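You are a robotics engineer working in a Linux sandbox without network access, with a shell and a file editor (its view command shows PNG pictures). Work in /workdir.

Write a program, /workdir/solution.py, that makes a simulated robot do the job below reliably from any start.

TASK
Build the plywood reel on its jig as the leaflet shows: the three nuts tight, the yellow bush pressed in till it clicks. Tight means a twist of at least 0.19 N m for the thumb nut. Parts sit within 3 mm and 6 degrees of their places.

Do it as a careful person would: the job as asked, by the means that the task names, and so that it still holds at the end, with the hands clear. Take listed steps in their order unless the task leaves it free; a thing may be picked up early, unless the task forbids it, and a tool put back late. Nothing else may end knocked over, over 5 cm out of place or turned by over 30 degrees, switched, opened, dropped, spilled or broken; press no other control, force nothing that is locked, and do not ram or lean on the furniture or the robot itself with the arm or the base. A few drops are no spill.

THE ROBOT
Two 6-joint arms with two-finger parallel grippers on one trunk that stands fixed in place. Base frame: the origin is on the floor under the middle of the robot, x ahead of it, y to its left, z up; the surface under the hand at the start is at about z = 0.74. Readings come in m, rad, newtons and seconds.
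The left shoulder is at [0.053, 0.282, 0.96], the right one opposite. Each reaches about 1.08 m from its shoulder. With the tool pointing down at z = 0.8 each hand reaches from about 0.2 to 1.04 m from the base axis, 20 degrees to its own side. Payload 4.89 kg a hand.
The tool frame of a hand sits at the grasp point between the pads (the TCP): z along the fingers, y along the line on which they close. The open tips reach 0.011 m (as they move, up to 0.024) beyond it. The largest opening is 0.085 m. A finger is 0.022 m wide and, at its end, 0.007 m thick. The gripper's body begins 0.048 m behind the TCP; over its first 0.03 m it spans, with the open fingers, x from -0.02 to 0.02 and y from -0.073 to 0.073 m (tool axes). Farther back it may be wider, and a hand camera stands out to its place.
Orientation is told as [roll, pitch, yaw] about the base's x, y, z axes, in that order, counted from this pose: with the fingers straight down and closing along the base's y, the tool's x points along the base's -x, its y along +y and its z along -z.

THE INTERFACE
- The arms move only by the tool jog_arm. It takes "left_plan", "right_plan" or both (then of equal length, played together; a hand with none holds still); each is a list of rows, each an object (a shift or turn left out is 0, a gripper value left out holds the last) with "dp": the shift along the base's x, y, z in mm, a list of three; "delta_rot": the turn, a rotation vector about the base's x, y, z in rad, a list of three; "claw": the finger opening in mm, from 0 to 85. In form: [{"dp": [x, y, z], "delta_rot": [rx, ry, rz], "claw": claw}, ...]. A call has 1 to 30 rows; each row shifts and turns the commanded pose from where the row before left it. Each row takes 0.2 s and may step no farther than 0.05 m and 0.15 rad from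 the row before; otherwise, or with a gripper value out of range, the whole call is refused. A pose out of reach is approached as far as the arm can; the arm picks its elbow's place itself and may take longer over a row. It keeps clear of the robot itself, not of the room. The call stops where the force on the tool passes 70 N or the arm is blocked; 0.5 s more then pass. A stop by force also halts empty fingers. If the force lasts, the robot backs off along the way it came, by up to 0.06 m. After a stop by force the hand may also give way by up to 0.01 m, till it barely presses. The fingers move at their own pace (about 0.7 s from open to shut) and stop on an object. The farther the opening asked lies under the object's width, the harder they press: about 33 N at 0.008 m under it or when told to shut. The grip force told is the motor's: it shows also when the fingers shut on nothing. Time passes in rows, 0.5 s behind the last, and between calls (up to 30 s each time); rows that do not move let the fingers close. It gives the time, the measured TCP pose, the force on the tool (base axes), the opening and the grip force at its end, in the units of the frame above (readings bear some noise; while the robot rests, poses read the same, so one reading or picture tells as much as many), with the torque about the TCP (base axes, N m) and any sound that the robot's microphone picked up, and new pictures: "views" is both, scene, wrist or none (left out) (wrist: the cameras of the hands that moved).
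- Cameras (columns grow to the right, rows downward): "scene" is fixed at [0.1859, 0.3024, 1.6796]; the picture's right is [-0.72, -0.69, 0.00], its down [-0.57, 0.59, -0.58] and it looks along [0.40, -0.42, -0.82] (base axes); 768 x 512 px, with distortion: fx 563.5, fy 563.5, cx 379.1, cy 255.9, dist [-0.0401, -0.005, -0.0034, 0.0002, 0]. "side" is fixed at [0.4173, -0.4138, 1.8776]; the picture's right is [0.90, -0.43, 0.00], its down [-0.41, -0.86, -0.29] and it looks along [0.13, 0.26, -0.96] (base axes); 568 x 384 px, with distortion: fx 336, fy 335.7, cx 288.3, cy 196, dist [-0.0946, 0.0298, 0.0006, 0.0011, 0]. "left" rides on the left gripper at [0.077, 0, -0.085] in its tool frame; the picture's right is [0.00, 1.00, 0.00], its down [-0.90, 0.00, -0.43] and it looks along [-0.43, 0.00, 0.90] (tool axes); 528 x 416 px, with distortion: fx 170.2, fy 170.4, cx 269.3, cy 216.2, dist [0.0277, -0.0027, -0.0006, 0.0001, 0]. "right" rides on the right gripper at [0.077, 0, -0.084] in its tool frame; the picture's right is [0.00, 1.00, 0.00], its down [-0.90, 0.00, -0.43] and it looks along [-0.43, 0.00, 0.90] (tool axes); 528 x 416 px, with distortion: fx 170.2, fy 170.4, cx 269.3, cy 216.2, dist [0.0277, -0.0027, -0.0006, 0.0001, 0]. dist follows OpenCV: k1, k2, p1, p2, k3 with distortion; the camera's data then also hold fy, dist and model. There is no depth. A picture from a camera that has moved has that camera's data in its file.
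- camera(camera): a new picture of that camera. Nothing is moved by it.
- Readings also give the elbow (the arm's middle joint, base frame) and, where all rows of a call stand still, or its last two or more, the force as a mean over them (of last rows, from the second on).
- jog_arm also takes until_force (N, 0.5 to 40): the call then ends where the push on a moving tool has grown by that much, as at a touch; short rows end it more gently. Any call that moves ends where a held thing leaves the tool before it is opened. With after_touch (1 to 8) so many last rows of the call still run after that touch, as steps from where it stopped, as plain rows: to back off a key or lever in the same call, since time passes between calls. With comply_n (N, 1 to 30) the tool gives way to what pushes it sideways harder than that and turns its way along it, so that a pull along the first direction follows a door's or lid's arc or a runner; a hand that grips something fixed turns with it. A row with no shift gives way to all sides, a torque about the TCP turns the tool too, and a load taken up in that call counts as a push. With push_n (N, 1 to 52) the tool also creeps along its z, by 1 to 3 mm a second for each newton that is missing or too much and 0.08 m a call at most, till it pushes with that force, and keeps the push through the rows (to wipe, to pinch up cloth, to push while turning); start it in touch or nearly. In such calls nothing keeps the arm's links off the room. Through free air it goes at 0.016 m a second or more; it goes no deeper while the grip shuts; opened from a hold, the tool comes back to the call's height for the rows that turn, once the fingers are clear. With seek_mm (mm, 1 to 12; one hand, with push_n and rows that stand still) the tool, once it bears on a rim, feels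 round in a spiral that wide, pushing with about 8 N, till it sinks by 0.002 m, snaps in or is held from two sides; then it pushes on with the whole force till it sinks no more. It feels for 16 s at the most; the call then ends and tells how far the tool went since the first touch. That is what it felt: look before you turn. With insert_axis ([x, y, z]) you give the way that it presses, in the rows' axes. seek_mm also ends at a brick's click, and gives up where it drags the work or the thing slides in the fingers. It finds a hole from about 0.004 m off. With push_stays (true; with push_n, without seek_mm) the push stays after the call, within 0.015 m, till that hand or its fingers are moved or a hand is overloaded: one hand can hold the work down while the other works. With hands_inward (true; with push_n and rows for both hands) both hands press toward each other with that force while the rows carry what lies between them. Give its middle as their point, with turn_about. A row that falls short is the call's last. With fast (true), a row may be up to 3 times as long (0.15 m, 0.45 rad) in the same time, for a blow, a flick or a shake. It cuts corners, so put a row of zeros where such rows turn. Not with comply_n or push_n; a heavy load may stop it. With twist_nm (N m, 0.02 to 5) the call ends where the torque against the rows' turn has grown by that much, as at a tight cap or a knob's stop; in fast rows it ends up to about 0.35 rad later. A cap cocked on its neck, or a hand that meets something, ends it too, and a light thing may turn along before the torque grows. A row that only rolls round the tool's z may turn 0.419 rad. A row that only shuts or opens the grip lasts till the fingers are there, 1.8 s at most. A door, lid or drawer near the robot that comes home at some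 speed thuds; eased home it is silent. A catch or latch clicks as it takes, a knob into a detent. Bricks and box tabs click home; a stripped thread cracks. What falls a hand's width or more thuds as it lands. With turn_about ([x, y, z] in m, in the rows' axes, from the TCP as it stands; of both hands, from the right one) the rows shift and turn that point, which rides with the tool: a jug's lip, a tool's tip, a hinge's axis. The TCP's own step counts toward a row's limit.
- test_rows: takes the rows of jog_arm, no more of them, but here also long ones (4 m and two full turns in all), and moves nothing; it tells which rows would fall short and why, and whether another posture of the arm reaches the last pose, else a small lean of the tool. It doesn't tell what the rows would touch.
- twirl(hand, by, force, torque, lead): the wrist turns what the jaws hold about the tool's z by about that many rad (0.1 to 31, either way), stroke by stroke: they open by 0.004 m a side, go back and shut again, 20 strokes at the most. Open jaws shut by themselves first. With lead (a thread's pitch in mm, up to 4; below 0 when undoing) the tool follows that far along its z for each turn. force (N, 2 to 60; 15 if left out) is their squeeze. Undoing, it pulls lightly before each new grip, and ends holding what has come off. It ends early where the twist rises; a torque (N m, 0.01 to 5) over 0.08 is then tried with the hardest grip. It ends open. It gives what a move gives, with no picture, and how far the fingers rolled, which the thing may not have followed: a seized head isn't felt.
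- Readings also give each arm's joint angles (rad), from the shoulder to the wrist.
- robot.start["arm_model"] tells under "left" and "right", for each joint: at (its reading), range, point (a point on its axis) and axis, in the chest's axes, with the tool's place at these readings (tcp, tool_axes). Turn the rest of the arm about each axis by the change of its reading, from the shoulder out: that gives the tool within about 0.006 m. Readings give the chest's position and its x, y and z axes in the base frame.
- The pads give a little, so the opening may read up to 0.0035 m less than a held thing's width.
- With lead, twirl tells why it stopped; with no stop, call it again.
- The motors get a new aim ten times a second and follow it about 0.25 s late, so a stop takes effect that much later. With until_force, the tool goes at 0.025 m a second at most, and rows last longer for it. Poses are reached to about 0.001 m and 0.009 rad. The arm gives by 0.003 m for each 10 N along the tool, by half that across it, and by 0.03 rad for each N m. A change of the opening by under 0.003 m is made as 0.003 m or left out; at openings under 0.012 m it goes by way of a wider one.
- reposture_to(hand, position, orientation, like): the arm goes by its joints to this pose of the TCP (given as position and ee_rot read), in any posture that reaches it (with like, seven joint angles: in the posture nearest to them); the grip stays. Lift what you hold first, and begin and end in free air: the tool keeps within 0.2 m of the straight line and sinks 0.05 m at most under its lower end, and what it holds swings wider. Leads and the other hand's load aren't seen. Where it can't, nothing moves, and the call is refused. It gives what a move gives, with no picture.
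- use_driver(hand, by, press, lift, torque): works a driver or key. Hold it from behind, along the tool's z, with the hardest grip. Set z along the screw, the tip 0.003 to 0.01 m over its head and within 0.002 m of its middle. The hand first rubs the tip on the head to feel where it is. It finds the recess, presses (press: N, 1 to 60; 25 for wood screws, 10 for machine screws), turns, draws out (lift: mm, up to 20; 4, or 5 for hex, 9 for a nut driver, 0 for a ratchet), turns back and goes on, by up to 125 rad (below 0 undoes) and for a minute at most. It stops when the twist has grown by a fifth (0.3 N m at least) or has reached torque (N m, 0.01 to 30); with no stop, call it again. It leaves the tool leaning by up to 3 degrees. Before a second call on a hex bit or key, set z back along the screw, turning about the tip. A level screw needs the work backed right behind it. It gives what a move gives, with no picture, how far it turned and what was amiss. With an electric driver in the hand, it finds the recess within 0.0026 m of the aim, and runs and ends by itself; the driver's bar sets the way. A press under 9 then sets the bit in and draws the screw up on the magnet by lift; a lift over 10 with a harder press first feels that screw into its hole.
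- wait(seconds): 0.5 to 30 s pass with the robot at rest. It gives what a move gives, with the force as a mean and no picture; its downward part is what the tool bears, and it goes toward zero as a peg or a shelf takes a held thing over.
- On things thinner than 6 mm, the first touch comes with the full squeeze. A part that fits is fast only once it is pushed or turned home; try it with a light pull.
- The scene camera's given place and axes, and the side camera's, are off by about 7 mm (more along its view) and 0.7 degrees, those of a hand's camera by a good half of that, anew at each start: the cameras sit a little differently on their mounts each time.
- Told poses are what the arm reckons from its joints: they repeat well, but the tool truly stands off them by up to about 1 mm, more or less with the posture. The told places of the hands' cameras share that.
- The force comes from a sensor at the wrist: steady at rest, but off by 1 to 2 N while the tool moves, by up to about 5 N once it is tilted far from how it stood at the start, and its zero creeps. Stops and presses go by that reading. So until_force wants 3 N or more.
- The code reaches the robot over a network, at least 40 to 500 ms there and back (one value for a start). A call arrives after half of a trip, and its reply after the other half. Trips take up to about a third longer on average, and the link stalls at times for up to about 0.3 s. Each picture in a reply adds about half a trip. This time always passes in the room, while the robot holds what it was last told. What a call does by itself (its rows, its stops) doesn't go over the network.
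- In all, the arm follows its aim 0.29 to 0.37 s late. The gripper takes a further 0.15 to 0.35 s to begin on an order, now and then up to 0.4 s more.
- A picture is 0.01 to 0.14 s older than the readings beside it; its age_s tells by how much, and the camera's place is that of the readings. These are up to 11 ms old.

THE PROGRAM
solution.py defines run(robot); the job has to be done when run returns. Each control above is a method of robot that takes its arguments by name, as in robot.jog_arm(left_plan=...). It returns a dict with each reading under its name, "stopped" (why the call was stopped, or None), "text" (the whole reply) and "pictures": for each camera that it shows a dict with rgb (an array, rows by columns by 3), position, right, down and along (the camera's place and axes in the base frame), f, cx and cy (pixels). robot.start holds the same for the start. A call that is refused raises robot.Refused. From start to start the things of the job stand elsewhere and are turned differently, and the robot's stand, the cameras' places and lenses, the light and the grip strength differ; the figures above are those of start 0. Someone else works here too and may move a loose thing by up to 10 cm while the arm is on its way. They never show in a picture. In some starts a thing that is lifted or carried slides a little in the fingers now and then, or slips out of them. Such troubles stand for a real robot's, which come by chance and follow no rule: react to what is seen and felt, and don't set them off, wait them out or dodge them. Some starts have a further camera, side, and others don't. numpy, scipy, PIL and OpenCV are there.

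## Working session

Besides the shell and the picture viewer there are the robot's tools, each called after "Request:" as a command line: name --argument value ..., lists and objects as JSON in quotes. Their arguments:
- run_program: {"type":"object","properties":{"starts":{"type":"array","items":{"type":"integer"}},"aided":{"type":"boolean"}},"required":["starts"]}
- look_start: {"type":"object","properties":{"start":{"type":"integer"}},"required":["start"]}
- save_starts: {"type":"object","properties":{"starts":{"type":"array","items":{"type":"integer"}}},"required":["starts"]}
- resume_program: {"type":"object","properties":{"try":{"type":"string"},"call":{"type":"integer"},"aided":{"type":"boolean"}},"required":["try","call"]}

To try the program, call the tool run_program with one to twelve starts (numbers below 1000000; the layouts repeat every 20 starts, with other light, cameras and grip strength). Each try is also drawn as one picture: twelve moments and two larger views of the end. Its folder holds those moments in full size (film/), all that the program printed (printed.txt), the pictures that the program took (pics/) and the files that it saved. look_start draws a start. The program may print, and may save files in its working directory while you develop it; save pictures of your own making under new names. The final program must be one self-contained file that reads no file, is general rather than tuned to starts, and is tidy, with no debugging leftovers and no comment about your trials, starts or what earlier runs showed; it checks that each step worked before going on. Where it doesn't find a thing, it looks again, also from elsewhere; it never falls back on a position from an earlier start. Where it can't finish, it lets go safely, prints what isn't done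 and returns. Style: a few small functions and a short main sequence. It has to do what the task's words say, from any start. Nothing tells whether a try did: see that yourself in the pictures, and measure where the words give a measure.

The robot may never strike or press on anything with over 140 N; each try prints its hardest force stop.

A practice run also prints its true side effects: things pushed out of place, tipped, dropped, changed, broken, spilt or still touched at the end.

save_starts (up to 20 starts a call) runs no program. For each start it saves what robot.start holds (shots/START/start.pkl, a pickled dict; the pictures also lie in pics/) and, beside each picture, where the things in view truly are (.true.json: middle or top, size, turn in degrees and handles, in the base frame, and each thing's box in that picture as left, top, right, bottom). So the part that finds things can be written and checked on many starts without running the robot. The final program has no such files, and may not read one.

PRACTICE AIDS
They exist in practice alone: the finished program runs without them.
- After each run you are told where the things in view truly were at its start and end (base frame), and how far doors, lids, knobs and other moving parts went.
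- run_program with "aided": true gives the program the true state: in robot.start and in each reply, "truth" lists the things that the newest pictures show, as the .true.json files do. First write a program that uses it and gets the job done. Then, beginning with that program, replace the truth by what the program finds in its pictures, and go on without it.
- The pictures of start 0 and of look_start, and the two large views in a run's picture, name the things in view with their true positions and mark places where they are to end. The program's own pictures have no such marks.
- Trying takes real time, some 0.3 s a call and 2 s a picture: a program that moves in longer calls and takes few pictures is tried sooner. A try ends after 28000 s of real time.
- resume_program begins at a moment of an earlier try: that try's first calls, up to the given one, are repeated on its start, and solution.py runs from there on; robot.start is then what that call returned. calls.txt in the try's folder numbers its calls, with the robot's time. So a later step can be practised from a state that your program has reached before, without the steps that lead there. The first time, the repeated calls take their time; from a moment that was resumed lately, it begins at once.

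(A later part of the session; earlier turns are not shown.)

```bash
cd /workdir && cat src/b_vision.py
```

```text
# ---------------------------------------------------------------- pictures

def ramp(value, low, high):
    return np.clip((value - low) / (high - low), 0, 1)


def blur(image, width):
    return cv2.GaussianBlur(image.astype(np.float32), (0, 0), width)


def likeness(rgb, colour):
    """How much each pixel looks like a material, from 0 to 1."""
    red, green, blue = np.moveaxis(np.log(blur(rgb, 0.7) + 8), -1, 0)
    warm, yellow = red - green, (red + green) / 2 - blue
    light = red - np.median(red[warm <= max(-0.25, warm.min())])
    if colour == "wood":
        return ramp(warm, 0.0, 0.15) * ramp(yellow, 0.25, 0.4) * ramp(yellow, 1.1, 0.8) * ramp(light, -0.6, 1.3)
    if colour == "brass":
        return ramp(warm, -0.25, -0.05) * ramp(yellow, 0.45, 0.7) * ramp(warm - yellow / 2, 0.0, -0.12)
    if colour == "yellow":
        return ramp(warm, -0.15, 0.0) * ramp(yellow, 0.7, 1.1)
    if colour == "table":
        return ramp(warm, -0.12, -0.24)
    if colour == "paper":
        return ramp(warm, -0.14, -0.06) * ramp(yellow, 0.45, 0.25) * ramp(light, 0.5, 0.8)
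    if colour == "dark":
        return ramp(abs(warm), 0.3, 0.15) * ramp(light, 0.6, 0.3)
    return ramp(light, -1.0, 0.8) * ramp(warm, 0.25, 0.1) * ramp(yellow, 0.6, 0.4) * 2


def sample(image, pixels, method=cv2.INTER_LINEAR):
    return cv2.remap(image, pixels.astype(np.float32), None, method, borderMode=cv2.BORDER_REPLICATE)


class View:
    """One picture of a hand camera, with the pose and opening of that hand."""

    def __init__(self, picture, told, hand):
        self.picture, self.told, self.hand, self.tool = picture, told, hand, hand.pose
        self.fingers = gripper(hand.opening)[:-2] + np.array([[-MM], [MM]])
        light = blur((picture["rgb"] / 255) ** 2.2, 0.6)
        self.level = blur(light.mean(2), 1.5) + 0.02
        self.slope = [cv2.Scharr(light, -1, *order, scale=1 / 32) for order in ((1, 0), (0, 1))]
        self.depth = np.full(self.level.shape, 9, np.float32)  # how far each pixel sees

    @property
    def camera(self):
        return self.told @ self.hand.mount

    def project(self, points, nudge=np.eye(4)):
        x, y, depth = np.moveaxis(apply(inv(self.camera @ nudge), points), -1, 0)
        x, y = (np.clip(value / np.maximum(depth, 1e-6), -2.2, 2.2) for value in (x, y))
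        k1, k2, p1, p2, k3 = self.picture["dist"]
        r2 = x * x + y * y
        gain = 1 + r2 * (k1 + r2 * (k2 + r2 * k3))
        u = x * gain + 2 * p1 * x * y + p2 * (r2 + 2 * x * x)
        v = y * gain + p1 * (r2 + 2 * y * y) + 2 * p2 * x * y
        return np.stack([u * self.picture["f"] + self.picture["cx"], v * self.picture["fy"] + self.picture["cy"]], -1)

    def cells(self, pixels):
        return tuple(np.clip(pixels[..., 1 - k] + 0.5, 0, self.level.shape[k] - 1).astype(int) for k in (0, 1))

    def screened(self, points):
        """The same view, knowing that these points hide what lies behind them."""
        view, distance = copy(self), norm(points - self.camera[:3, 3], axis=1)
        for size, within in (5, 9), (9, 0.2), (13, 0.12):
            depth = np.full_like(self.depth, 9)
            np.minimum.at(depth, self.cells(self.project(points[distance < within])), distance[distance < within])
            view.depth = np.minimum(view.depth, cv2.erode(depth, np.ones((size, size))))
        return view

    def sees(self, points):
        """Which points lie in the picture and not behind the gripper or the screen."""
        pixels = self.project(points)
        seen = ((pixels > 3) & (pixels < np.array(self.level.shape[::-1]) - 4)).all(-1)
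        seen &= norm(points - self.camera[:3, 3], axis=-1) < self.depth[self.cells(pixels)] + 8 * MM
        eye = apply(inv(self.tool), self.camera[:3, 3])
        ray = apply(inv(self.tool), points[seen]) - eye
        crossings = (self.fingers - eye)[:, :, None] / np.where(ray == 0, 1e-9, ray)
        enter, leave = crossings.min(1).max(-1), crossings.max(1).min(-1)
        seen[seen] = ~((enter < leave) & (enter < 1) & (leave > 0)).any(0)
        return seen

    def edges(self, shape, pose, reach):
        """Seeks each visible edge sample across its edge: (sample, normal, pixel found, shift, clarity)."""
        shown, face, wall = shape.visible(apply(inv(pose), self.camera[:3, 3]))
        points = apply(pose, shape.point[shown])
        keep = self.sees(points)
        shown, points, face, wall = shown[keep], points[keep], face[keep], wall[keep]
        if not len(shown):
            return shown, np.zeros((0, 2)), np.zeros((0, 2)), np.zeros(0), np.zeros(0)
        along, walls = (vectors[shown] @ pose[:3, :3].T for vectors in (shape.along, shape.wall))
        pixels = self.project(points)
        normal = (self.project(points + 0.1 * MM * along) - pixels) @ [[0, 1], [-1, 0]]
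        normal /= norm(normal, axis=1, keepdims=True) + 1e-12
        # An end face that is turned up is redder than its wall and than a hole in it.
        top = face & (shape.face[shown, 2] * pose[2, 2] > 0.8)
        lit = top & (wall | shape.hollow[shown])
        inward = np.sign(((self.project(points - 0.1 * MM * walls) - pixels) * normal).sum(1))
        shifts = np.arange(-reach - 0.5, reach + 0.6, 0.5)
        track = pixels[:, None] + shifts[:, None] * normal[:, None]
        slope = sum(sample(self.slope[k], track, cv2.INTER_CUBIC) * normal[:, k, None, None] for k in (0, 1))
        strength = np.where(lit[:, None], slope[..., 0] * inward[:, None], norm(slope, axis=2) / 1.3)
        before, here, after = strength[:, :-2], strength[:, 1:-1], strength[:, 2:]
        contrast = here / sample(self.level, track)[:, 1:-1] * ((here > before) & (here >= after))
        merit = np.sqrt(np.clip(contrast, 0, 0.6)) * np.exp(-0.5 * (shifts[1:-1] / reach) ** 2)
        best = np.arange(len(shown)), merit.argmax(1)
        bend = np.minimum(before[best] - 2 * here[best] + after[best], -1e-9)
        shift = shifts[1:-1][best[1]] + np.clip(0.25 * (before[best] - after[best]) / bend, -0.3, 0.3)
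        clarity = ramp(contrast[best], 0.03, 0.12) * np.where(top, 1, 0.5)
        return shown, normal, pixels + shift[:, None] * normal, shift, clarity


def support(shape, pose, views, within=1.0, doubt=5):
    """How well the pictures bear out the shape's edges at this pose, from 0 to 1; doubt asks for many of them."""
    found = total = 0
    for view in views:
        shown, _, _, shift, clarity = view.edges(shape, pose, within + 0.5)
        found += (clarity / (1 + (shift / within) ** 4)).sum()
        total += np.where(shape.face[shown, 2] * pose[2, 2] > 0.8, 1, 0.5).sum()
    return found / (total + doubt)


def refine(shape, pose, views, slack, axes=np.eye(4), reaches=(5, 3, 2, 1.5), hand=None):
    """Fits the pose to the edges. Slack: how far it may shift (mm) and turn (degrees) along the axes.

    With a hand given, the way that its camera sits on its mount is fitted too.
    """
    scale = np.multiply([*slack, 5, 5, 8, 0.6, 0.6, 0.6], ([MM] * 3 + [DEG] * 3) * 2)
    pivot = frame(apply(pose, shape.middle), rotvec(axes))
    local, mount = inv(pivot) @ pose, hand and hand.mount
    x = np.zeros(12 if hand else 6)

    def moved(x, first=0):
        return frame(*np.split(x[first:first + 6] * scale[first:first + 6], 2))

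    def misses(x):
        nudge = inv(hand.mount) @ mount @ moved(x, 6) if hand else np.eye(4)
        return np.concatenate([
            ((view.project(apply(pivot @ moved(x) @ local, shape.point[shown]), nudge) - found) * normal).sum(1)
            for view, (shown, normal, found, _, _) in zip(views, seen)])

    for reach in reaches:
        seen = [view.edges(shape, pivot @ moved(x) @ local, reach) for view in views]
        clarity = np.concatenate([edges[4] for edges in seen])
        miss = misses(x)
        slopes = np.column_stack([(misses(x + 0.01 * unit) - miss) / 0.01 for unit in np.eye(len(x))])
        step = np.zeros(len(x))
        for width in np.geomspace(reach, reach / 5, 6):
            weighted = slopes.T * clarity / (1 + ((miss + slopes @ step) / width) ** 2) / (reach / 2) ** 2
            step = -np.linalg.solve(weighted @ slopes + np.eye(len(x)), weighted @ miss + x)
        x += step
        if hand:
            hand.mount = mount @ moved(x, 6)
    return pivot @ moved(x) @ local


def best_turn(flange, pose, views):
    """Turns a flange about its axis till its holes match."""
    return max((pose @ spin(angle * DEG) for angle in range(-60, 60)), key=lambda pose: support(flange, pose, views))


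def settle(shape, pose, views, tilt):
    """Fits a rough pose."""
    if shape is UPPER:
        pose = best_turn(shape, refine(shape, pose, views, (5, 5, 5, tilt, tilt, 1)), views[:3])
    return refine(shape, pose, views, (4, 4, 4, tilt, tilt, 6), reaches=(3, 2, 1.5))


def nearest(views, point, count=3):
    return sorted(views, key=lambda view: norm(view.camera[:3, 3] - point) - view.sees(point[None])[0])[:count]


STEP = 3 * MM
ROWS, COLUMNS = np.arange(0.28, 1.16, STEP), np.arange(-0.85, 0.8, STEP)


def chart(views, colour, z):
    """A map of a material at one height: the mean over the pictures, the steepest counting most."""
    points = grid(ROWS, COLUMNS, [z]).reshape(len(ROWS), len(COLUMNS), 3).astype(np.float32)
    total = count = 0
    for view in views:
        ray = view.camera[:3, 3] - points
        weight = view.sees(points) * (ray[..., 2] / norm(ray, axis=-1)) ** 6
        total += weight * sample(likeness(view.picture["rgb"], colour), view.project(points))
        count += weight
    return (total / (count + 0.005)).astype(np.float32)


def stamp_of(shape, rest):
    """The shape seen from above, 1 mm a pixel, as weights: plus inside it and minus around it."""
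    cloud = apply(rest, shape.cloud)
    half = int(norm(cloud[:, :2], axis=1).max() / MM) + 8
    span = np.arange(-half, half + 1) * MM
    points = grid(span, span, spread(cloud[:, 2].min(), cloud[:, 2].max(), 3 * MM))
    inside = shape.contains(apply(inv(rest), points)).reshape(len(span), len(span), -1).any(2).astype(np.float32)
    around = cv2.dilate(inside, cv2.getStructuringElement(cv2.MORPH_ELLIPSE, (13, 13))) - inside
    return inside / inside.sum() - around / around.sum()


def peaks(image, stamp, yaws, allowed, count):
    """Where a stamp matches a chart best: a list of (score, shift and turn on the table)."""
    half = len(stamp) // 2
    span = np.arange(-(half // 3), half // 3 + 1) * STEP / MM
    points = grid(span, span, [0]).reshape(len(span), len(span), 3)
    soft = blur(stamp, 1.2) * (STEP / MM) ** 2
    scores = np.array([cv2.filter2D(image, -1, sample(soft, apply(spin(-yaw), points)[..., 1::-1] + half))
                       for yaw in yaws])
    best = scores.max(0) * allowed
    rows, columns = np.nonzero((best == cv2.dilate(best, np.ones((5, 5)))) & (best > 0.08))
    order = np.argsort(-best[rows, columns])[:count]
    return [(best[i, j], frame((ROWS[i], COLUMNS[j], 0), (0, 0, yaws[scores[:, i, j].argmax()])))
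            for i, j in zip(rows[order], columns[order])]


def resting(shape, tip=0.0):
    """The shape on the table, its middle over the origin, tipped about the y axis."""
    pose = frame(turn=(0, tip, 0)) @ frame(-shape.middle)
    return frame((0, 0, TABLE - apply(pose, shape.cloud)[:, 2].min())) @ pose


def standing(shape, views, ground, count):
    """Likely poses of a shape that stands upright on the table, each with its score."""
    rest = resting(shape)
    yaws = np.arange(-180, 180, 8) * DEG if shape is STAVE else [0.0]
    image = chart(views, shape.colour, TABLE + shape.widest.top * MM)
    return [(score, place @ rest) for score, place in peaks(image, stamp_of(shape, rest), yaws, ground, count)]


def on_chart(points):
    cells = np.round((points[:, :2] - [ROWS[0], COLUMNS[0]]) / STEP).astype(int)
    return tuple(cells.clip(0, [len(ROWS) - 1, len(COLUMNS) - 1]).T)


# ---------------------------------------------------------------- fallen parts

class Clues:
    """What one view says for an edge of a thing of some colour, at any place and in any direction."""

    def __init__(self, view, colour):
        self.view, self.eye, self.depth = view, view.camera[:3, 3], view.depth.copy()
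        self.depth[[0, -1]] = self.depth[:, [0, -1]] = 0
        for box in view.fingers:
            corners = view.project(apply(view.tool, grid(*box.T)))
            cv2.fillConvexPoly(self.depth, cv2.convexHull(corners.round().astype(np.int32)), 0)
        mirror = colour == "steel"
        self.tint = cv2.dilate(ramp(likeness(view.picture["rgb"], colour) + mirror, 0.05, 0.3), np.ones((5, 5)))
        strength = np.array([norm(view.slope[0] * np.cos(way) + view.slope[1] * np.sin(way), axis=2)
                             for way in np.arange(6) * 30 * DEG])
        self.edges = ramp(strength / view.level, 0.04, 0.2) * ramp(strength / (strength.max(0) + 1e-6), 0.8, 0.95)
        self.soften(1.5)

    def soften(self, width):
        plain = 0.15 * (1 - blur(self.tint, width)) + 0.03
        self.maps = np.array([(blur(edges, width) - blur(edges, 3 * width)) * (1 + width / 1.5) - plain
                              for edges in self.edges * self.tint])

    def at(self, points, along=None):
        pixels, distance = self.view.project(points), norm(points - self.eye, axis=-1)
        cells = self.view.cells(pixels)
        if along is None:
            value = self.maps.max(0)[cells]
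        else:
            du, dv = np.moveaxis(self.view.project(points + MM * along) - pixels, -1, 0)
            value = self.maps[(np.round(np.arctan2(du, -dv) / (30 * DEG)).astype(int) % 6, *cells)]
        return value * (distance < self.depth[cells]) * 0.3 / distance


def leading(merit, count):
    return np.argsort(-merit)[:count]


def guesses(shape, clues, spots, count):
    """Turns and middles that each lay some edge of the shape along an edge seen at one of the spots."""
    spots = spots[leading(sum(clue.at(spots) for clue in clues), 3000)]
    ways = Rotation.random(40, random_state=RANDOM)
    merit = sum(clue.at(np.repeat(spots[:, None], len(ways), 1), ways.apply(UP)) for clue in clues)
    chosen = RANDOM.choice(leading(merit.max(1), 600), count)
    edge = RANDOM.choice(np.flatnonzero(~shape.smooth | (RANDOM.random(len(shape.smooth)) < 0.15)), count)
    wall, along = shape.wall[edge], shape.along[edge] * RANDOM.choice([-1, 1], (count, 1))
    rolls = Rotation.from_rotvec(RANDOM.uniform(-np.pi, np.pi, (count, 1)) * UP)
    turns = (ways[merit.argmax(1)[chosen]] * rolls).as_matrix() @ np.stack([wall, np.cross(along, wall), along], 1)
    return turns, spots[chosen] + np.einsum("nij,nj->ni", turns, shape.middle - shape.point[edge])


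def merit_of(shape, edges, clues, turns, middles):
    """How much the clues speak for the shape at each of many poses."""
    point, face, wall, along = (vectors[edges] @ turns.transpose(0, 2, 1) for vectors in
                                (shape.point - shape.middle, shape.face, shape.wall, shape.along))
    point += middles[:, None]
    merit = -3 * np.maximum((TABLE - point[..., 2].min(1)) / (5 * MM) - 1, 0)
    for clue in clues:
        ray = clue.eye - point
        a, b = ((normal * ray).sum(-1) / norm(ray, axis=-1) for normal in (face, wall))
        shown = np.where(shape.smooth[edges], abs(a + b) < 0.5, (a > 0) | (b > 0) & ~shape.hollow[edges])
        merit += (shown * clue.at(point, along)).sum(1)
    return merit


def lying(shape, views, ground, place, within):
    """Likely poses of a shape that lies any way round a place: many guesses climb toward the clues."""
    clues = [Clues(view, shape.colour) for view in views]
    spots = place + RANDOM.normal(size=(1000000, 3)) * RANDOM.uniform(0.03, within, (1000000, 1))
    spots[:, 2] = TABLE + RANDOM.uniform(0.05, 0.4, len(spots)) ** 2
    turns, middles = guesses(shape, clues, spots[ground[on_chart(spots)] > 0], 16000)
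    for width, rounds, keep, crowd in (3, 0, 1500, 1500), (3, 10, 500, 25), (2, 20, 160, 10), (1.2, 40, 6, 1):
        for clue in clues:
            clue.soften(width)
        judge = partial(merit_of, shape, RANDOM.permutation(len(shape.point))[:int(160 / width) + 30], clues)
        merit = judge(turns, middles)
        for _ in range(rounds):
            shift, turn = RANDOM.normal(size=(2, len(merit), 3)) * RANDOM.uniform(0.3, 2.2, (len(merit), 1)) * width * MM
            turned = Rotation.from_rotvec(1.5 * turn / norm(shape.box[1] - shape.middle)).as_matrix() @ turns
            tried = judge(turned, middles + shift)
            up = tried > merit
            turns[up], middles[up], merit[up] = turned[up], (middles + shift)[up], tried[up]
        kept = [k for k in leading(merit, 1500)
                if ((norm(middles - middles[k], axis=1) < 0.015) & (merit > merit[k])).sum() < crowd][:keep]
        turns, middles = turns[kept], middles[kept]
    return [frame(middle, rotvec(turn)) @ frame(-shape.middle) for turn, middle in zip(turns, middles)]
```

```bash
cd /workdir && cat src/c_hand.py src/d_cell.py
```

```text
# ---------------------------------------------------------------- hands

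class Retry(Exception):
    """Something is not as expected: look again, then go on. The part, if one is given, has to be found anew."""

    def __init__(self, reason, part=None):
        super().__init__(reason)
        self.part = part


class GiveUp(Exception):
    """The job cannot be finished."""


DOWN = np.diag([-1.0, 1.0, -1.0, 1.0])


def tool_pose(position, yaw=0.0, lean=(0, 0, 0)):
    return frame(position, lean) @ spin(yaw) @ DOWN


def lean_and_yaw(pose):
    """Splits the turn of an upright frame into a lean (rotation vector) and a yaw."""
    axis = np.cross(UP, pose[:3, 2])
    lean = axis / (norm(axis) + 1e-12) * np.arctan2(norm(axis), pose[2, 2])
    return lean, rotvec(frame(turn=-lean) @ pose)[2]


def raised(pose, height):
    return frame((0, 0, height)) @ pose


def backed(tool, distance):
    return tool @ frame((0, 0, -distance))


def path(start, end, step=0.035):
    """Tool poses on the straight way from one to the other; the wrist never rolls past its back."""
    a, b = (np.hstack([pose[:3, 3], *lean_and_yaw(pose @ DOWN)]) for pose in (start, end))
    count = int(max(norm(b[:3] - a[:3]) / step, (norm(b[3:6] - a[3:6]) + abs(b[6] - a[6])) / 0.13)) + 1
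    return [tool_pose(x[:3], x[6], x[3:6]) for x in np.linspace(a, b, count + 1)[1:]]


class Hand:
    def __init__(self, robot, side):
        self.robot, self.side, self.sign = robot, side, 1 if side == "left" else -1
        self.shoulder = np.add(robot.start["chest position"], robot.start["arm_model"][side]["point"][0])
        self.home = tool_pose((0.42, 0.55 * self.sign, 1.06))
        self.mount = np.eye(4)  # how the camera sits off its told place
        self.jig = None  # the pose of the lower flange, as this arm reckons
        self.lenses = []  # the camera's told place in the tool frame, picture by picture
        self.part = self.grasp = None  # what it holds, and the tool's pose in that part's frame
        self.snags = []  # poses at which something went wrong
        self.sounds = ""
        self.read(robot.start)

    def read(self, reply):
        turn = Rotation.from_euler("xyz", reply[self.side + "_ee_rot"]).as_rotvec()
        self.pose = frame(reply[self.side + "_position"], turn) @ DOWN
        self.opening = reply[self.side + "_opening"] / MM
        self.reply, self.squeeze = reply, reply[self.side + "_finger_force"]
        self.sounds += reply.get("heard") or ""
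        if self.part:
            self.part.pose = self.pose @ inv(self.grasp)
            if "left the tool" in (reply["stopped"] or "") or self.opening < 3:
                part, self.part = self.part, None
                raise Retry(f"the {part.shape.name} slipped out of the fingers", part)
        return reply["stopped"]

    def jog(self, rows, **options):
        return self.read(self.robot.jog_arm(**{self.side + "_plan": rows}, **options))

    def follow(self, poses, opening=None, touch=None):
        """Goes through the poses. With touch (N) it stops at a contact and tells so; else a stop is a fault."""
        rows = []
        for a, b in zip([self.pose, *poses], poses):
            shift, turn = b[:3, 3] - a[:3, 3], rotvec(b @ inv(a))
            count = int(max(norm(shift) / 0.048, norm(turn) / 0.145)) + 1
            rows += [{"dp": (shift / count / MM).tolist(), "delta_rot": (turn / count).tolist()}] * count
        if opening is not None:
            rows[0] = {**rows[0], "claw": float(opening)}
        for first in range(0, len(rows), 30):
            stop = self.jog(rows[first:first + 30], **({"until_force": touch} if touch else {}))
            if stop and not touch:
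                raise Retry(f"the {self.side} arm was stopped: {stop}")
            if stop:
                return True
        miss = inv(poses[-1]) @ self.pose
        if norm(miss[:3, 3]) > 6 * MM or norm(rotvec(miss)) > 4 * DEG:
            log("short", miss, [l for l in self.reply["text"].splitlines() if "reach" in l])  # dev
            raise Retry(f"the {self.side} arm did not get where it was sent")
        return False

    def move(self, pose, opening=None, touch=None, step=0.035):
        return self.follow([self.in_reach(pose) for pose in path(self.pose, pose, step)], opening, touch)

    def claw(self, opening):
        self.jog([{"claw": float(np.clip(opening, 0, 85))}, {}])

    def twirl(self):
        return self.read(self.robot.twirl(hand=self.side, by=31, force=25, torque=0.3, lead=1.0))

    def unwind(self):
        """Rolls the wrist back to the middle of its range."""
        self.jog([{"delta_rot": [0, 0, self.reply[self.side + "_joint angles"][6] / 24]}] * 24)

    def look(self):
        """Takes a picture. The camera's place is steadier than the readings, so the pose follows from it."""
        self.jog([{}], views="wrist")
        picture = self.reply["pictures"][self.side]
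        axes = np.column_stack([picture[name] for name in ("right", "down", "along")])
        told = frame(picture["position"], Rotation.from_matrix(axes).as_rotvec())
        self.lenses.append(inv(self.pose) @ told)
        lens = np.mean(self.lenses, 0)
        self.pose = told @ inv(frame(lens[:3, 3], rotvec(lens)))
        if self.part:
            self.part.pose = self.pose @ inv(self.grasp)
        return View(picture, told, self)

    def wrist(self, tool):
        """Points along the wrist's housing; None unless the arm gets there with its elbow bent and some roll to spare."""
        wrist = tool[:3, 3] - 0.242 * tool[:3, 2] - self.shoulder
        radius = max(np.hypot(*wrist[:2]), 0.14)
        azimuth = np.arctan2(wrist[1], wrist[0]) + self.sign * np.arcsin(0.134 / radius)
        across = polar(1, azimuth + np.pi / 2)
        link = np.cross(tool[:3, 2], across)
        if radius < 0.25 or norm(link) < 0.4:
            return None
        link /= norm(link)
        joint = wrist - 0.1 * link
        roll = np.arctan2(link @ -tool[:3, 1], link @ -tool[:3, 0])
        unwound = abs(roll - lean_and_yaw(tool @ DOWN)[1] + azimuth) < np.pi
        if np.hypot(joint @ polar(1, azimuth), joint[2]) < 0.808 and abs(roll) < 2.7 and unwound:
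            return self.shoulder + joint + np.outer((-0.01, 0.05, 0.11, 0.15), self.sign * across)
        return None

    def reaches(self, tool):
        return self.wrist(tool) is not None

    def in_reach(self, tool):
        """The pose itself, or else leant outward just so far that the arm gets there."""
        axis = np.cross(tool[:3, 3] - self.shoulder, UP)
        for angle in np.arange(0, 0.7, 0.02):
            leant = frame(tool[:3, 3], axis / norm(axis) * angle) @ frame(-tool[:3, 3]) @ tool
            if self.reaches(leant):
                return leant
        return tool


# ---------------------------------------------------------------- the bench

# Where the TCP grips an upright part, its width there, and how deep it goes into its seat (mm).
Handling = namedtuple("Handling", "point width depth")
HANDLING = {UPPER: Handling((0, 0, 45), 35, 36), STAVE: Handling((69.5, 0, 89), 11, 6),
            TUBE: Handling((0, 0, 88), 32, 5.5), BUSH: Handling((0, 0, 38.5), 35.5, 12),
            NUT: Handling((0, 0, 29), 24.5, 12)}

# A part's place in the lower flange's frame.
Seat = namedtuple("Seat", "name shape place")
SEATS = [Seat("tube", TUBE, frame((0, 0, 6.5 * MM))),
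         *[Seat(f"stave {n}", STAVE, raised(POCKETS[k], 6 * MM)) for n, k in enumerate((5, 4, 0, 3, 1, 2), 1)],
         Seat("upper flange", UPPER, frame((0, 0, 0.1))),
         *[Seat(f"nut {k + 1}", NUT, frame(polar(STUD_CIRCLE * MM, k * 120 * DEG, 124 * MM))) for k in range(3)],
         Seat("bush", BUSH, frame((0, 0, 125.5 * MM)))]


class Part:
    def __init__(self, shape, pose):
        self.shape, self.pose = shape, shape.righted(pose)
        self.seat = None
        self.rounds = 0  # how often it has been worked on in its seat

    @property
    def middle(self):
        return apply(self.pose, self.shape.middle)

    @property
    def cloud(self):
        return apply(self.pose, self.shape.cloud)

    def off(self, pose):
        return self.middle - apply(pose, self.shape.middle)

    def slack(self, shift, rise):
        """How far a fit may move it; a part that stands upright hardly tilts."""
        if self.pose[2, 2] < np.cos(2 * DEG):
            return shift, shift, rise, 1.5, 1.5, 2
        return shift, shift, rise, 0.3, 0.3, 0.7 * shift if self.shape.symmetry else 0.01


def gap(boxes, pose, points):
    """How near the points come to boxes at a pose."""
    local = apply(inv(pose), points)
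    for axis in 2, 1, 0:
        local = local[(local[:, axis] > boxes[..., axis].min() - 0.02) & (local[:, axis] < boxes[..., axis].max() + 0.02)]
    local = np.ascontiguousarray(local.T)
    return min(np.maximum(low[:, None] - local, local - high[:, None]).max(0).min(initial=0.02) for low, high in boxes)


def table_gap(boxes, pose):
    return pose[2, 3] + (pose[2, :3] * boxes).min(1).sum(1).min() - TABLE


def part_gap(shape, pose, points):
    local = apply(inv(pose), points)
    radial = np.hypot(local[:, 0], local[:, 1]) - shape.widest.outer * MM
    beside = np.maximum(np.maximum(shape.box[0] - local, local - shape.box[1]).max(1), radial).min(initial=1)
    return min(beside, table_gap(shape.box[None], pose))


def near(points, place, radius):
    return points[norm(points[:, :2] - place[:2], axis=1) < radius]


class Cell:
    """The two hands and all that is known of the bench."""

    def __init__(self, robot):
        self.hands = [Hand(robot, "left"), Hand(robot, "right")]
        self.parts = []
        self.jig = None  # the pose of the lower flange
        self.ground = None  # the chart's mask of the table top
        self.fixtures = np.zeros((0, 3))

    def obstacles(self, but=None):
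        return np.vstack([self.fixtures] + [part.cloud for part in self.parts if part is not but])

    def part_in(self, seat):
        return next((part for part in self.parts if part.seat is seat), None)

    def free_spots(self, part):
        """Places on the table with room for a part, the nearest to the jig first."""
        free = self.ground.copy()
        free[on_chart(self.obstacles(part))] = 0
        room = cv2.distanceTransform(free, cv2.DIST_L2, 3)[::15, ::15].ravel() * STEP
        spots = grid(ROWS[::15], COLUMNS[::15], [0])[room > (0.15 if part.shape is UPPER else 0.06)]
        return spots[leading(-norm(spots - self.jig[:3, 3], axis=1), 50)]

    def travel(self, hand, tool, opening=None):
        """Rises, crosses at a height that clears everything, and comes down to a pose."""
        other = self.hands[hand is self.hands[0]]
        if tool is not hand.home and norm(other.pose[:3, 3] - other.home[:3, 3]) > 0.02:
            self.travel(other, other.home, 85)
        points, boxes = self.obstacles(hand.part), gripper(max(hand.opening, opening or 0))

        def clear(pose):
            around = near(points, pose[:3, 3], 0.3)
            return min(gap(boxes, pose, around), table_gap(boxes, pose)) > 10 * MM and not (
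                hand.part and part_gap(hand.part.shape, pose @ inv(hand.grasp), around) < 10 * MM)

        lowest = max(hand.pose[2, 3], tool[2, 3])
        for z in np.arange(lowest, max(lowest + 0.01, 1.13), 0.012):
            start, end = (raised(pose, z - pose[2, 3]) for pose in (hand.pose, tool))
            if all(clear(hand.in_reach(pose)) for pose in [start, *path(start, end)]):
                break
        if z - hand.pose[2, 3] > 2 * MM:
            hand.move(start)
        hand.move(end, opening)
        if z - tool[2, 3] > 2 * MM:
            hand.move(tool, step=0.025)

    def survey(self, shift=0.0):
        """Pictures of the whole table from above."""
        views = []
        for hand in self.hands:
            for x, y in (0.56, 0.44), (0.8, 0.44), (0.8, 0.24), (0.56, 0.24), (0.68, 0.05):
                self.travel(hand, tool_pose((x + shift, hand.sign * (y + shift), 1.05), 8 * shift), 85)
                views.append(hand.look())
        return views

    def circle(self, part):
        """Close pictures of a part, from all round."""
        hand = min(self.hands, key=lambda hand: norm(part.middle - hand.shoulder))
        place = np.clip(part.middle * [1, 1, 0], (0.48, -0.7, 0), (0.8, 0.7, 0))
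        height = near(np.vstack([self.obstacles(), part.cloud]), place, 0.13)[:, 2].max(initial=0.89) + 0.06
        views = []
        for yaw in -2.2, -1.1, 0.0, 1.1, 2.2:
            self.travel(hand, tool_pose(place + polar(-0.06, yaw, height), yaw), 85)
            views.append(hand.look())
        return views

    def find_ground(self, views):
        """Marks the table top on the chart, without the leaflet's stand, which becomes an obstacle."""
        table = chart(views, "table", TABLE)
        contours = cv2.findContours((table > 0.5).astype(np.uint8), cv2.RETR_EXTERNAL, cv2.CHAIN_APPROX_SIMPLE)[0]
        self.ground = np.zeros(table.shape, np.uint8)
        cv2.fillConvexPoly(self.ground, cv2.convexHull(max(contours, key=cv2.contourArea)), 1)
        edge = np.zeros((461, 461))
        edge[230:245, 20:441], edge[215:230, 20:441] = 1, -1
        contrast = chart(views, "paper", TABLE) - table
        for score, place in peaks(contrast, edge / edge.clip(0).sum(), np.arange(-30, 31) * DEG, self.ground, 1):
            log("leaflet", score, place)  # dev
            sheet = apply(frame(turn=(0, 25 * DEG, 0)), block((0, -0.22, 0), (0, 0.22, 0.3), 8 * MM))
            back = sheet * [-1, 1, 1] + [0.26, 0, 0]
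            self.fixtures = apply(raised(place, TABLE), np.vstack([sheet, back]))
            corners = apply(place, [(0, -0.22, 0), (0, 0.22, 0), (0.6, 0.22, 0), (0.6, -0.22, 0)])
            cells = (corners[:, 1::-1] - [COLUMNS[0], ROWS[0]]) / STEP
            cv2.fillConvexPoly(self.ground, cells.round().astype(np.int32), 0)

    def find_jig(self, views):
        """The lower flange is the wooden disc that lies on a dark plate."""
        wood, dark = (chart(views, colour, TABLE + 0.02) for colour in ("wood", "dark"))
        radius = np.hypot(*np.mgrid[-150:151, -150:151])
        disc, rim = radius < 123, (radius > 130) & (radius < 150)
        found = peaks(wood - dark, disc / disc.sum() - rim / rim.sum(), [0.0], 1, 1)
        log("jig", found)  # dev
        if found and found[0][0] > 0.6:
            self.jig = raised(found[0][1], TABLE + 10 * MM)

    def calibrate(self, hand, survey):
        """Fits the hand's camera, and the jig, to pictures of the lower flange from several sides."""
        views = nearest([view for view in survey if view.hand is hand], self.jig[:3, 3])
        for x, z, yaw, lean in (0, 0.25, 0, 0), (-0.05, 0.19, 0, -0.3), (0, 0.18, -1.9, 0), (0, 0.18, 1.9, 0):
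            self.travel(hand, tool_pose(self.jig[:3, 3] + (x, 0, z), yaw, (0, lean, 0)), 85)
            views.append(hand.look())
        level = (10, 10, 0.01, 0.01, 0.01)
        pose = refine(LOWER, self.jig, views, (*level, 0.01), reaches=(12, 8, 5, 3, 2), hand=hand)
        pose = best_turn(LOWER, pose, views[-4:])
        self.jig = hand.jig = refine(LOWER, pose, views, (*level, 2), reaches=(2, 1.5, 1.5), hand=hand)
        log("calibrated", hand.side, hand.mount, self.jig, support(LOWER, self.jig, views))  # dev
        if support(LOWER, self.jig, views) < 0.6:
            raise GiveUp("the lower flange is not clearly seen")
        return views[-4:-3]

    def add_fixtures(self):
        """Adds the jig and the rack that the staves stand in to the obstacles."""
        studs = [polar(STUD_CIRCLE * MM, k * 120 * DEG) + block((-2 * MM, -2 * MM, 0), (2 * MM, 2 * MM, 0.136))
                 for k in range(3)]
        jig = np.vstack([LOWER.cloud, block((-0.135, -0.14, 0), (0.135, 0.14, 0)), *studs])
        staves = [part for part in self.parts if part.shape is STAVE]
        rack = frame(np.mean([part.middle for part in staves], 0) * [1, 1, 0] + [0, 0, TABLE + 0.02],
                     (0, 0, np.median([lean_and_yaw(part.pose)[1] for part in staves])))
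        self.fixtures = np.vstack([self.fixtures, apply(self.jig, jig),
                                   apply(rack, block((-0.093, -0.105, 0), (0.093, 0.105, 0)))])

    def missing(self, shape):
        return sum(seat.shape is shape for seat in SEATS) - sum(part.shape is shape for part in self.parts)

    def find_standing(self, shape, views):
        """Adds the missing parts of one kind that stand upright."""
        found = []
        for score, pose in standing(shape, views, self.ground, self.missing(shape) + 5):
            close = nearest(views, apply(pose, shape.middle))
            pose = settle(shape, pose, close, 0.3)
            found.append((support(shape, pose, close, 0.8), score, Part(shape, pose)))
        log("found", shape.name, [(round(a, 2), round(b, 2), c.middle) for a, b, c in found])  # dev
        for quality, score, part in sorted(found, key=lambda item: -item[0] - item[1]):
            taken = norm(part.middle - self.jig[:3, 3]) < 0.13 or any(
                norm(part.middle - other.middle) < 0.02 for other in self.parts)
            if quality > 0.5 and self.missing(shape) and not taken:
                self.parts.append(part)

    def best_fit(self, shape, poses, views):
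        """Fits rough poses, also shifted and turned over; gives the best as a part, and how well it is borne out."""
        known, fits = self.obstacles(), []
        others = [frame((0, 0, z)) for z in (-0.012, 0.012)] if shape.reversible else [shape.flip]
        for pose in poses:
            bare = nearest(views, apply(pose, shape.middle), 6)
            close = [view.screened(known) for view in bare]
            for start in [pose] + [pose @ other for other in others]:
                fit = settle(shape, settle(shape, start, close, 8), close, 8)
                fits.append((support(shape, fit, close + bare, doubt=len(shape.point) / 2), fit, close + bare))
        _, fit, close = max(fits, key=lambda item: item[0])
        log("best fit", shape.name, apply(fit, shape.middle), np.arccos(fit[2, 2]) / DEG, _, support(shape, fit, close))  # dev
        return Part(shape, fit), support(shape, fit, close)

    def find_any_way(self, shape, views, place):
        """Seeks one part however it lies, and looks closely at the likeliest place. Tells whether it is found."""
        known = self.obstacles()
        seen = [view.screened(known) for view in views]
        poses = lying(shape, seen, self.ground, place, 0.3) + [pose for _, pose in standing(shape, seen, self.ground, 2)]
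        guess, _ = self.best_fit(shape, poses, views)
        views += self.circle(guess)
        seen = [view.screened(known) for view in nearest(views, guess.middle, 9)]
        part, quality = self.best_fit(shape, [guess.pose] + lying(shape, seen, self.ground, guess.middle, 0.06), views)
        if quality > 0.57:
            self.parts.append(part)
        return quality > 0.57

    def still_there(self, part, views):
        if part.seat and part.shape.reversible and any(other.seat and other.shape is UPPER for other in self.parts):
            return True
        close = [view.screened(self.obstacles(part)) for view in nearest(views, part.middle, 5)]
        pose = refine(part.shape, part.pose, close, part.slack(2, 2), reaches=(2, 1.5))
        log("still there", part.shape.name, part.middle, part.off(pose) / MM, support(part.shape, pose, close))  # dev
        return support(part.shape, pose, close) > 0.5 and norm(part.off(pose)) < 6 * MM

    def sits(self, part, seat):
        off = part.off(self.jig @ seat.place)
        return part.shape is seat.shape and norm(off[:2]) < 4 * MM and off[2] < 2.5 * MM and part.pose[2, 2] > 0.997

    def take_stock(self, place):
        """Sees which parts are where they were, and seeks the others, first round a place and again from elsewhere."""
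        views = self.survey(RANDOM.uniform(-0.03, 0.03))
        self.parts = [part for part in self.parts if self.still_there(part, views)]
        for shift in 0.05, -0.05, None:
            for shape in HANDLING:
                while self.missing(shape) and self.find_any_way(shape, views, place):
                    part = self.parts[-1]
                    part.seat = next((seat for seat in SEATS if self.sits(part, seat)), None)
            if shift is None or not any(map(self.missing, HANDLING)):
                return
            views += self.survey(shift)

    def set_up(self):
        for shift in 0.0, 0.05, -0.05:
            views = self.survey(shift)
            self.find_jig(views)
            if self.jig is not None:
                break
        else:
            raise GiveUp("the jig is not found")
        self.find_ground(views)
        for hand in self.hands[::-1]:
            views += self.calibrate(hand, views)
        self.find_ground(views)
        for shift in 0.05, -0.05, None:
            for shape in filter(self.missing, HANDLING):
                self.find_standing(shape, views)
            if shift is None or not any(map(self.missing, HANDLING)):
                break
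            views += self.survey(shift)
        if self.missing(STAVE) > 2:
            raise GiveUp("the staves are not found")
        self.add_fixtures()
```

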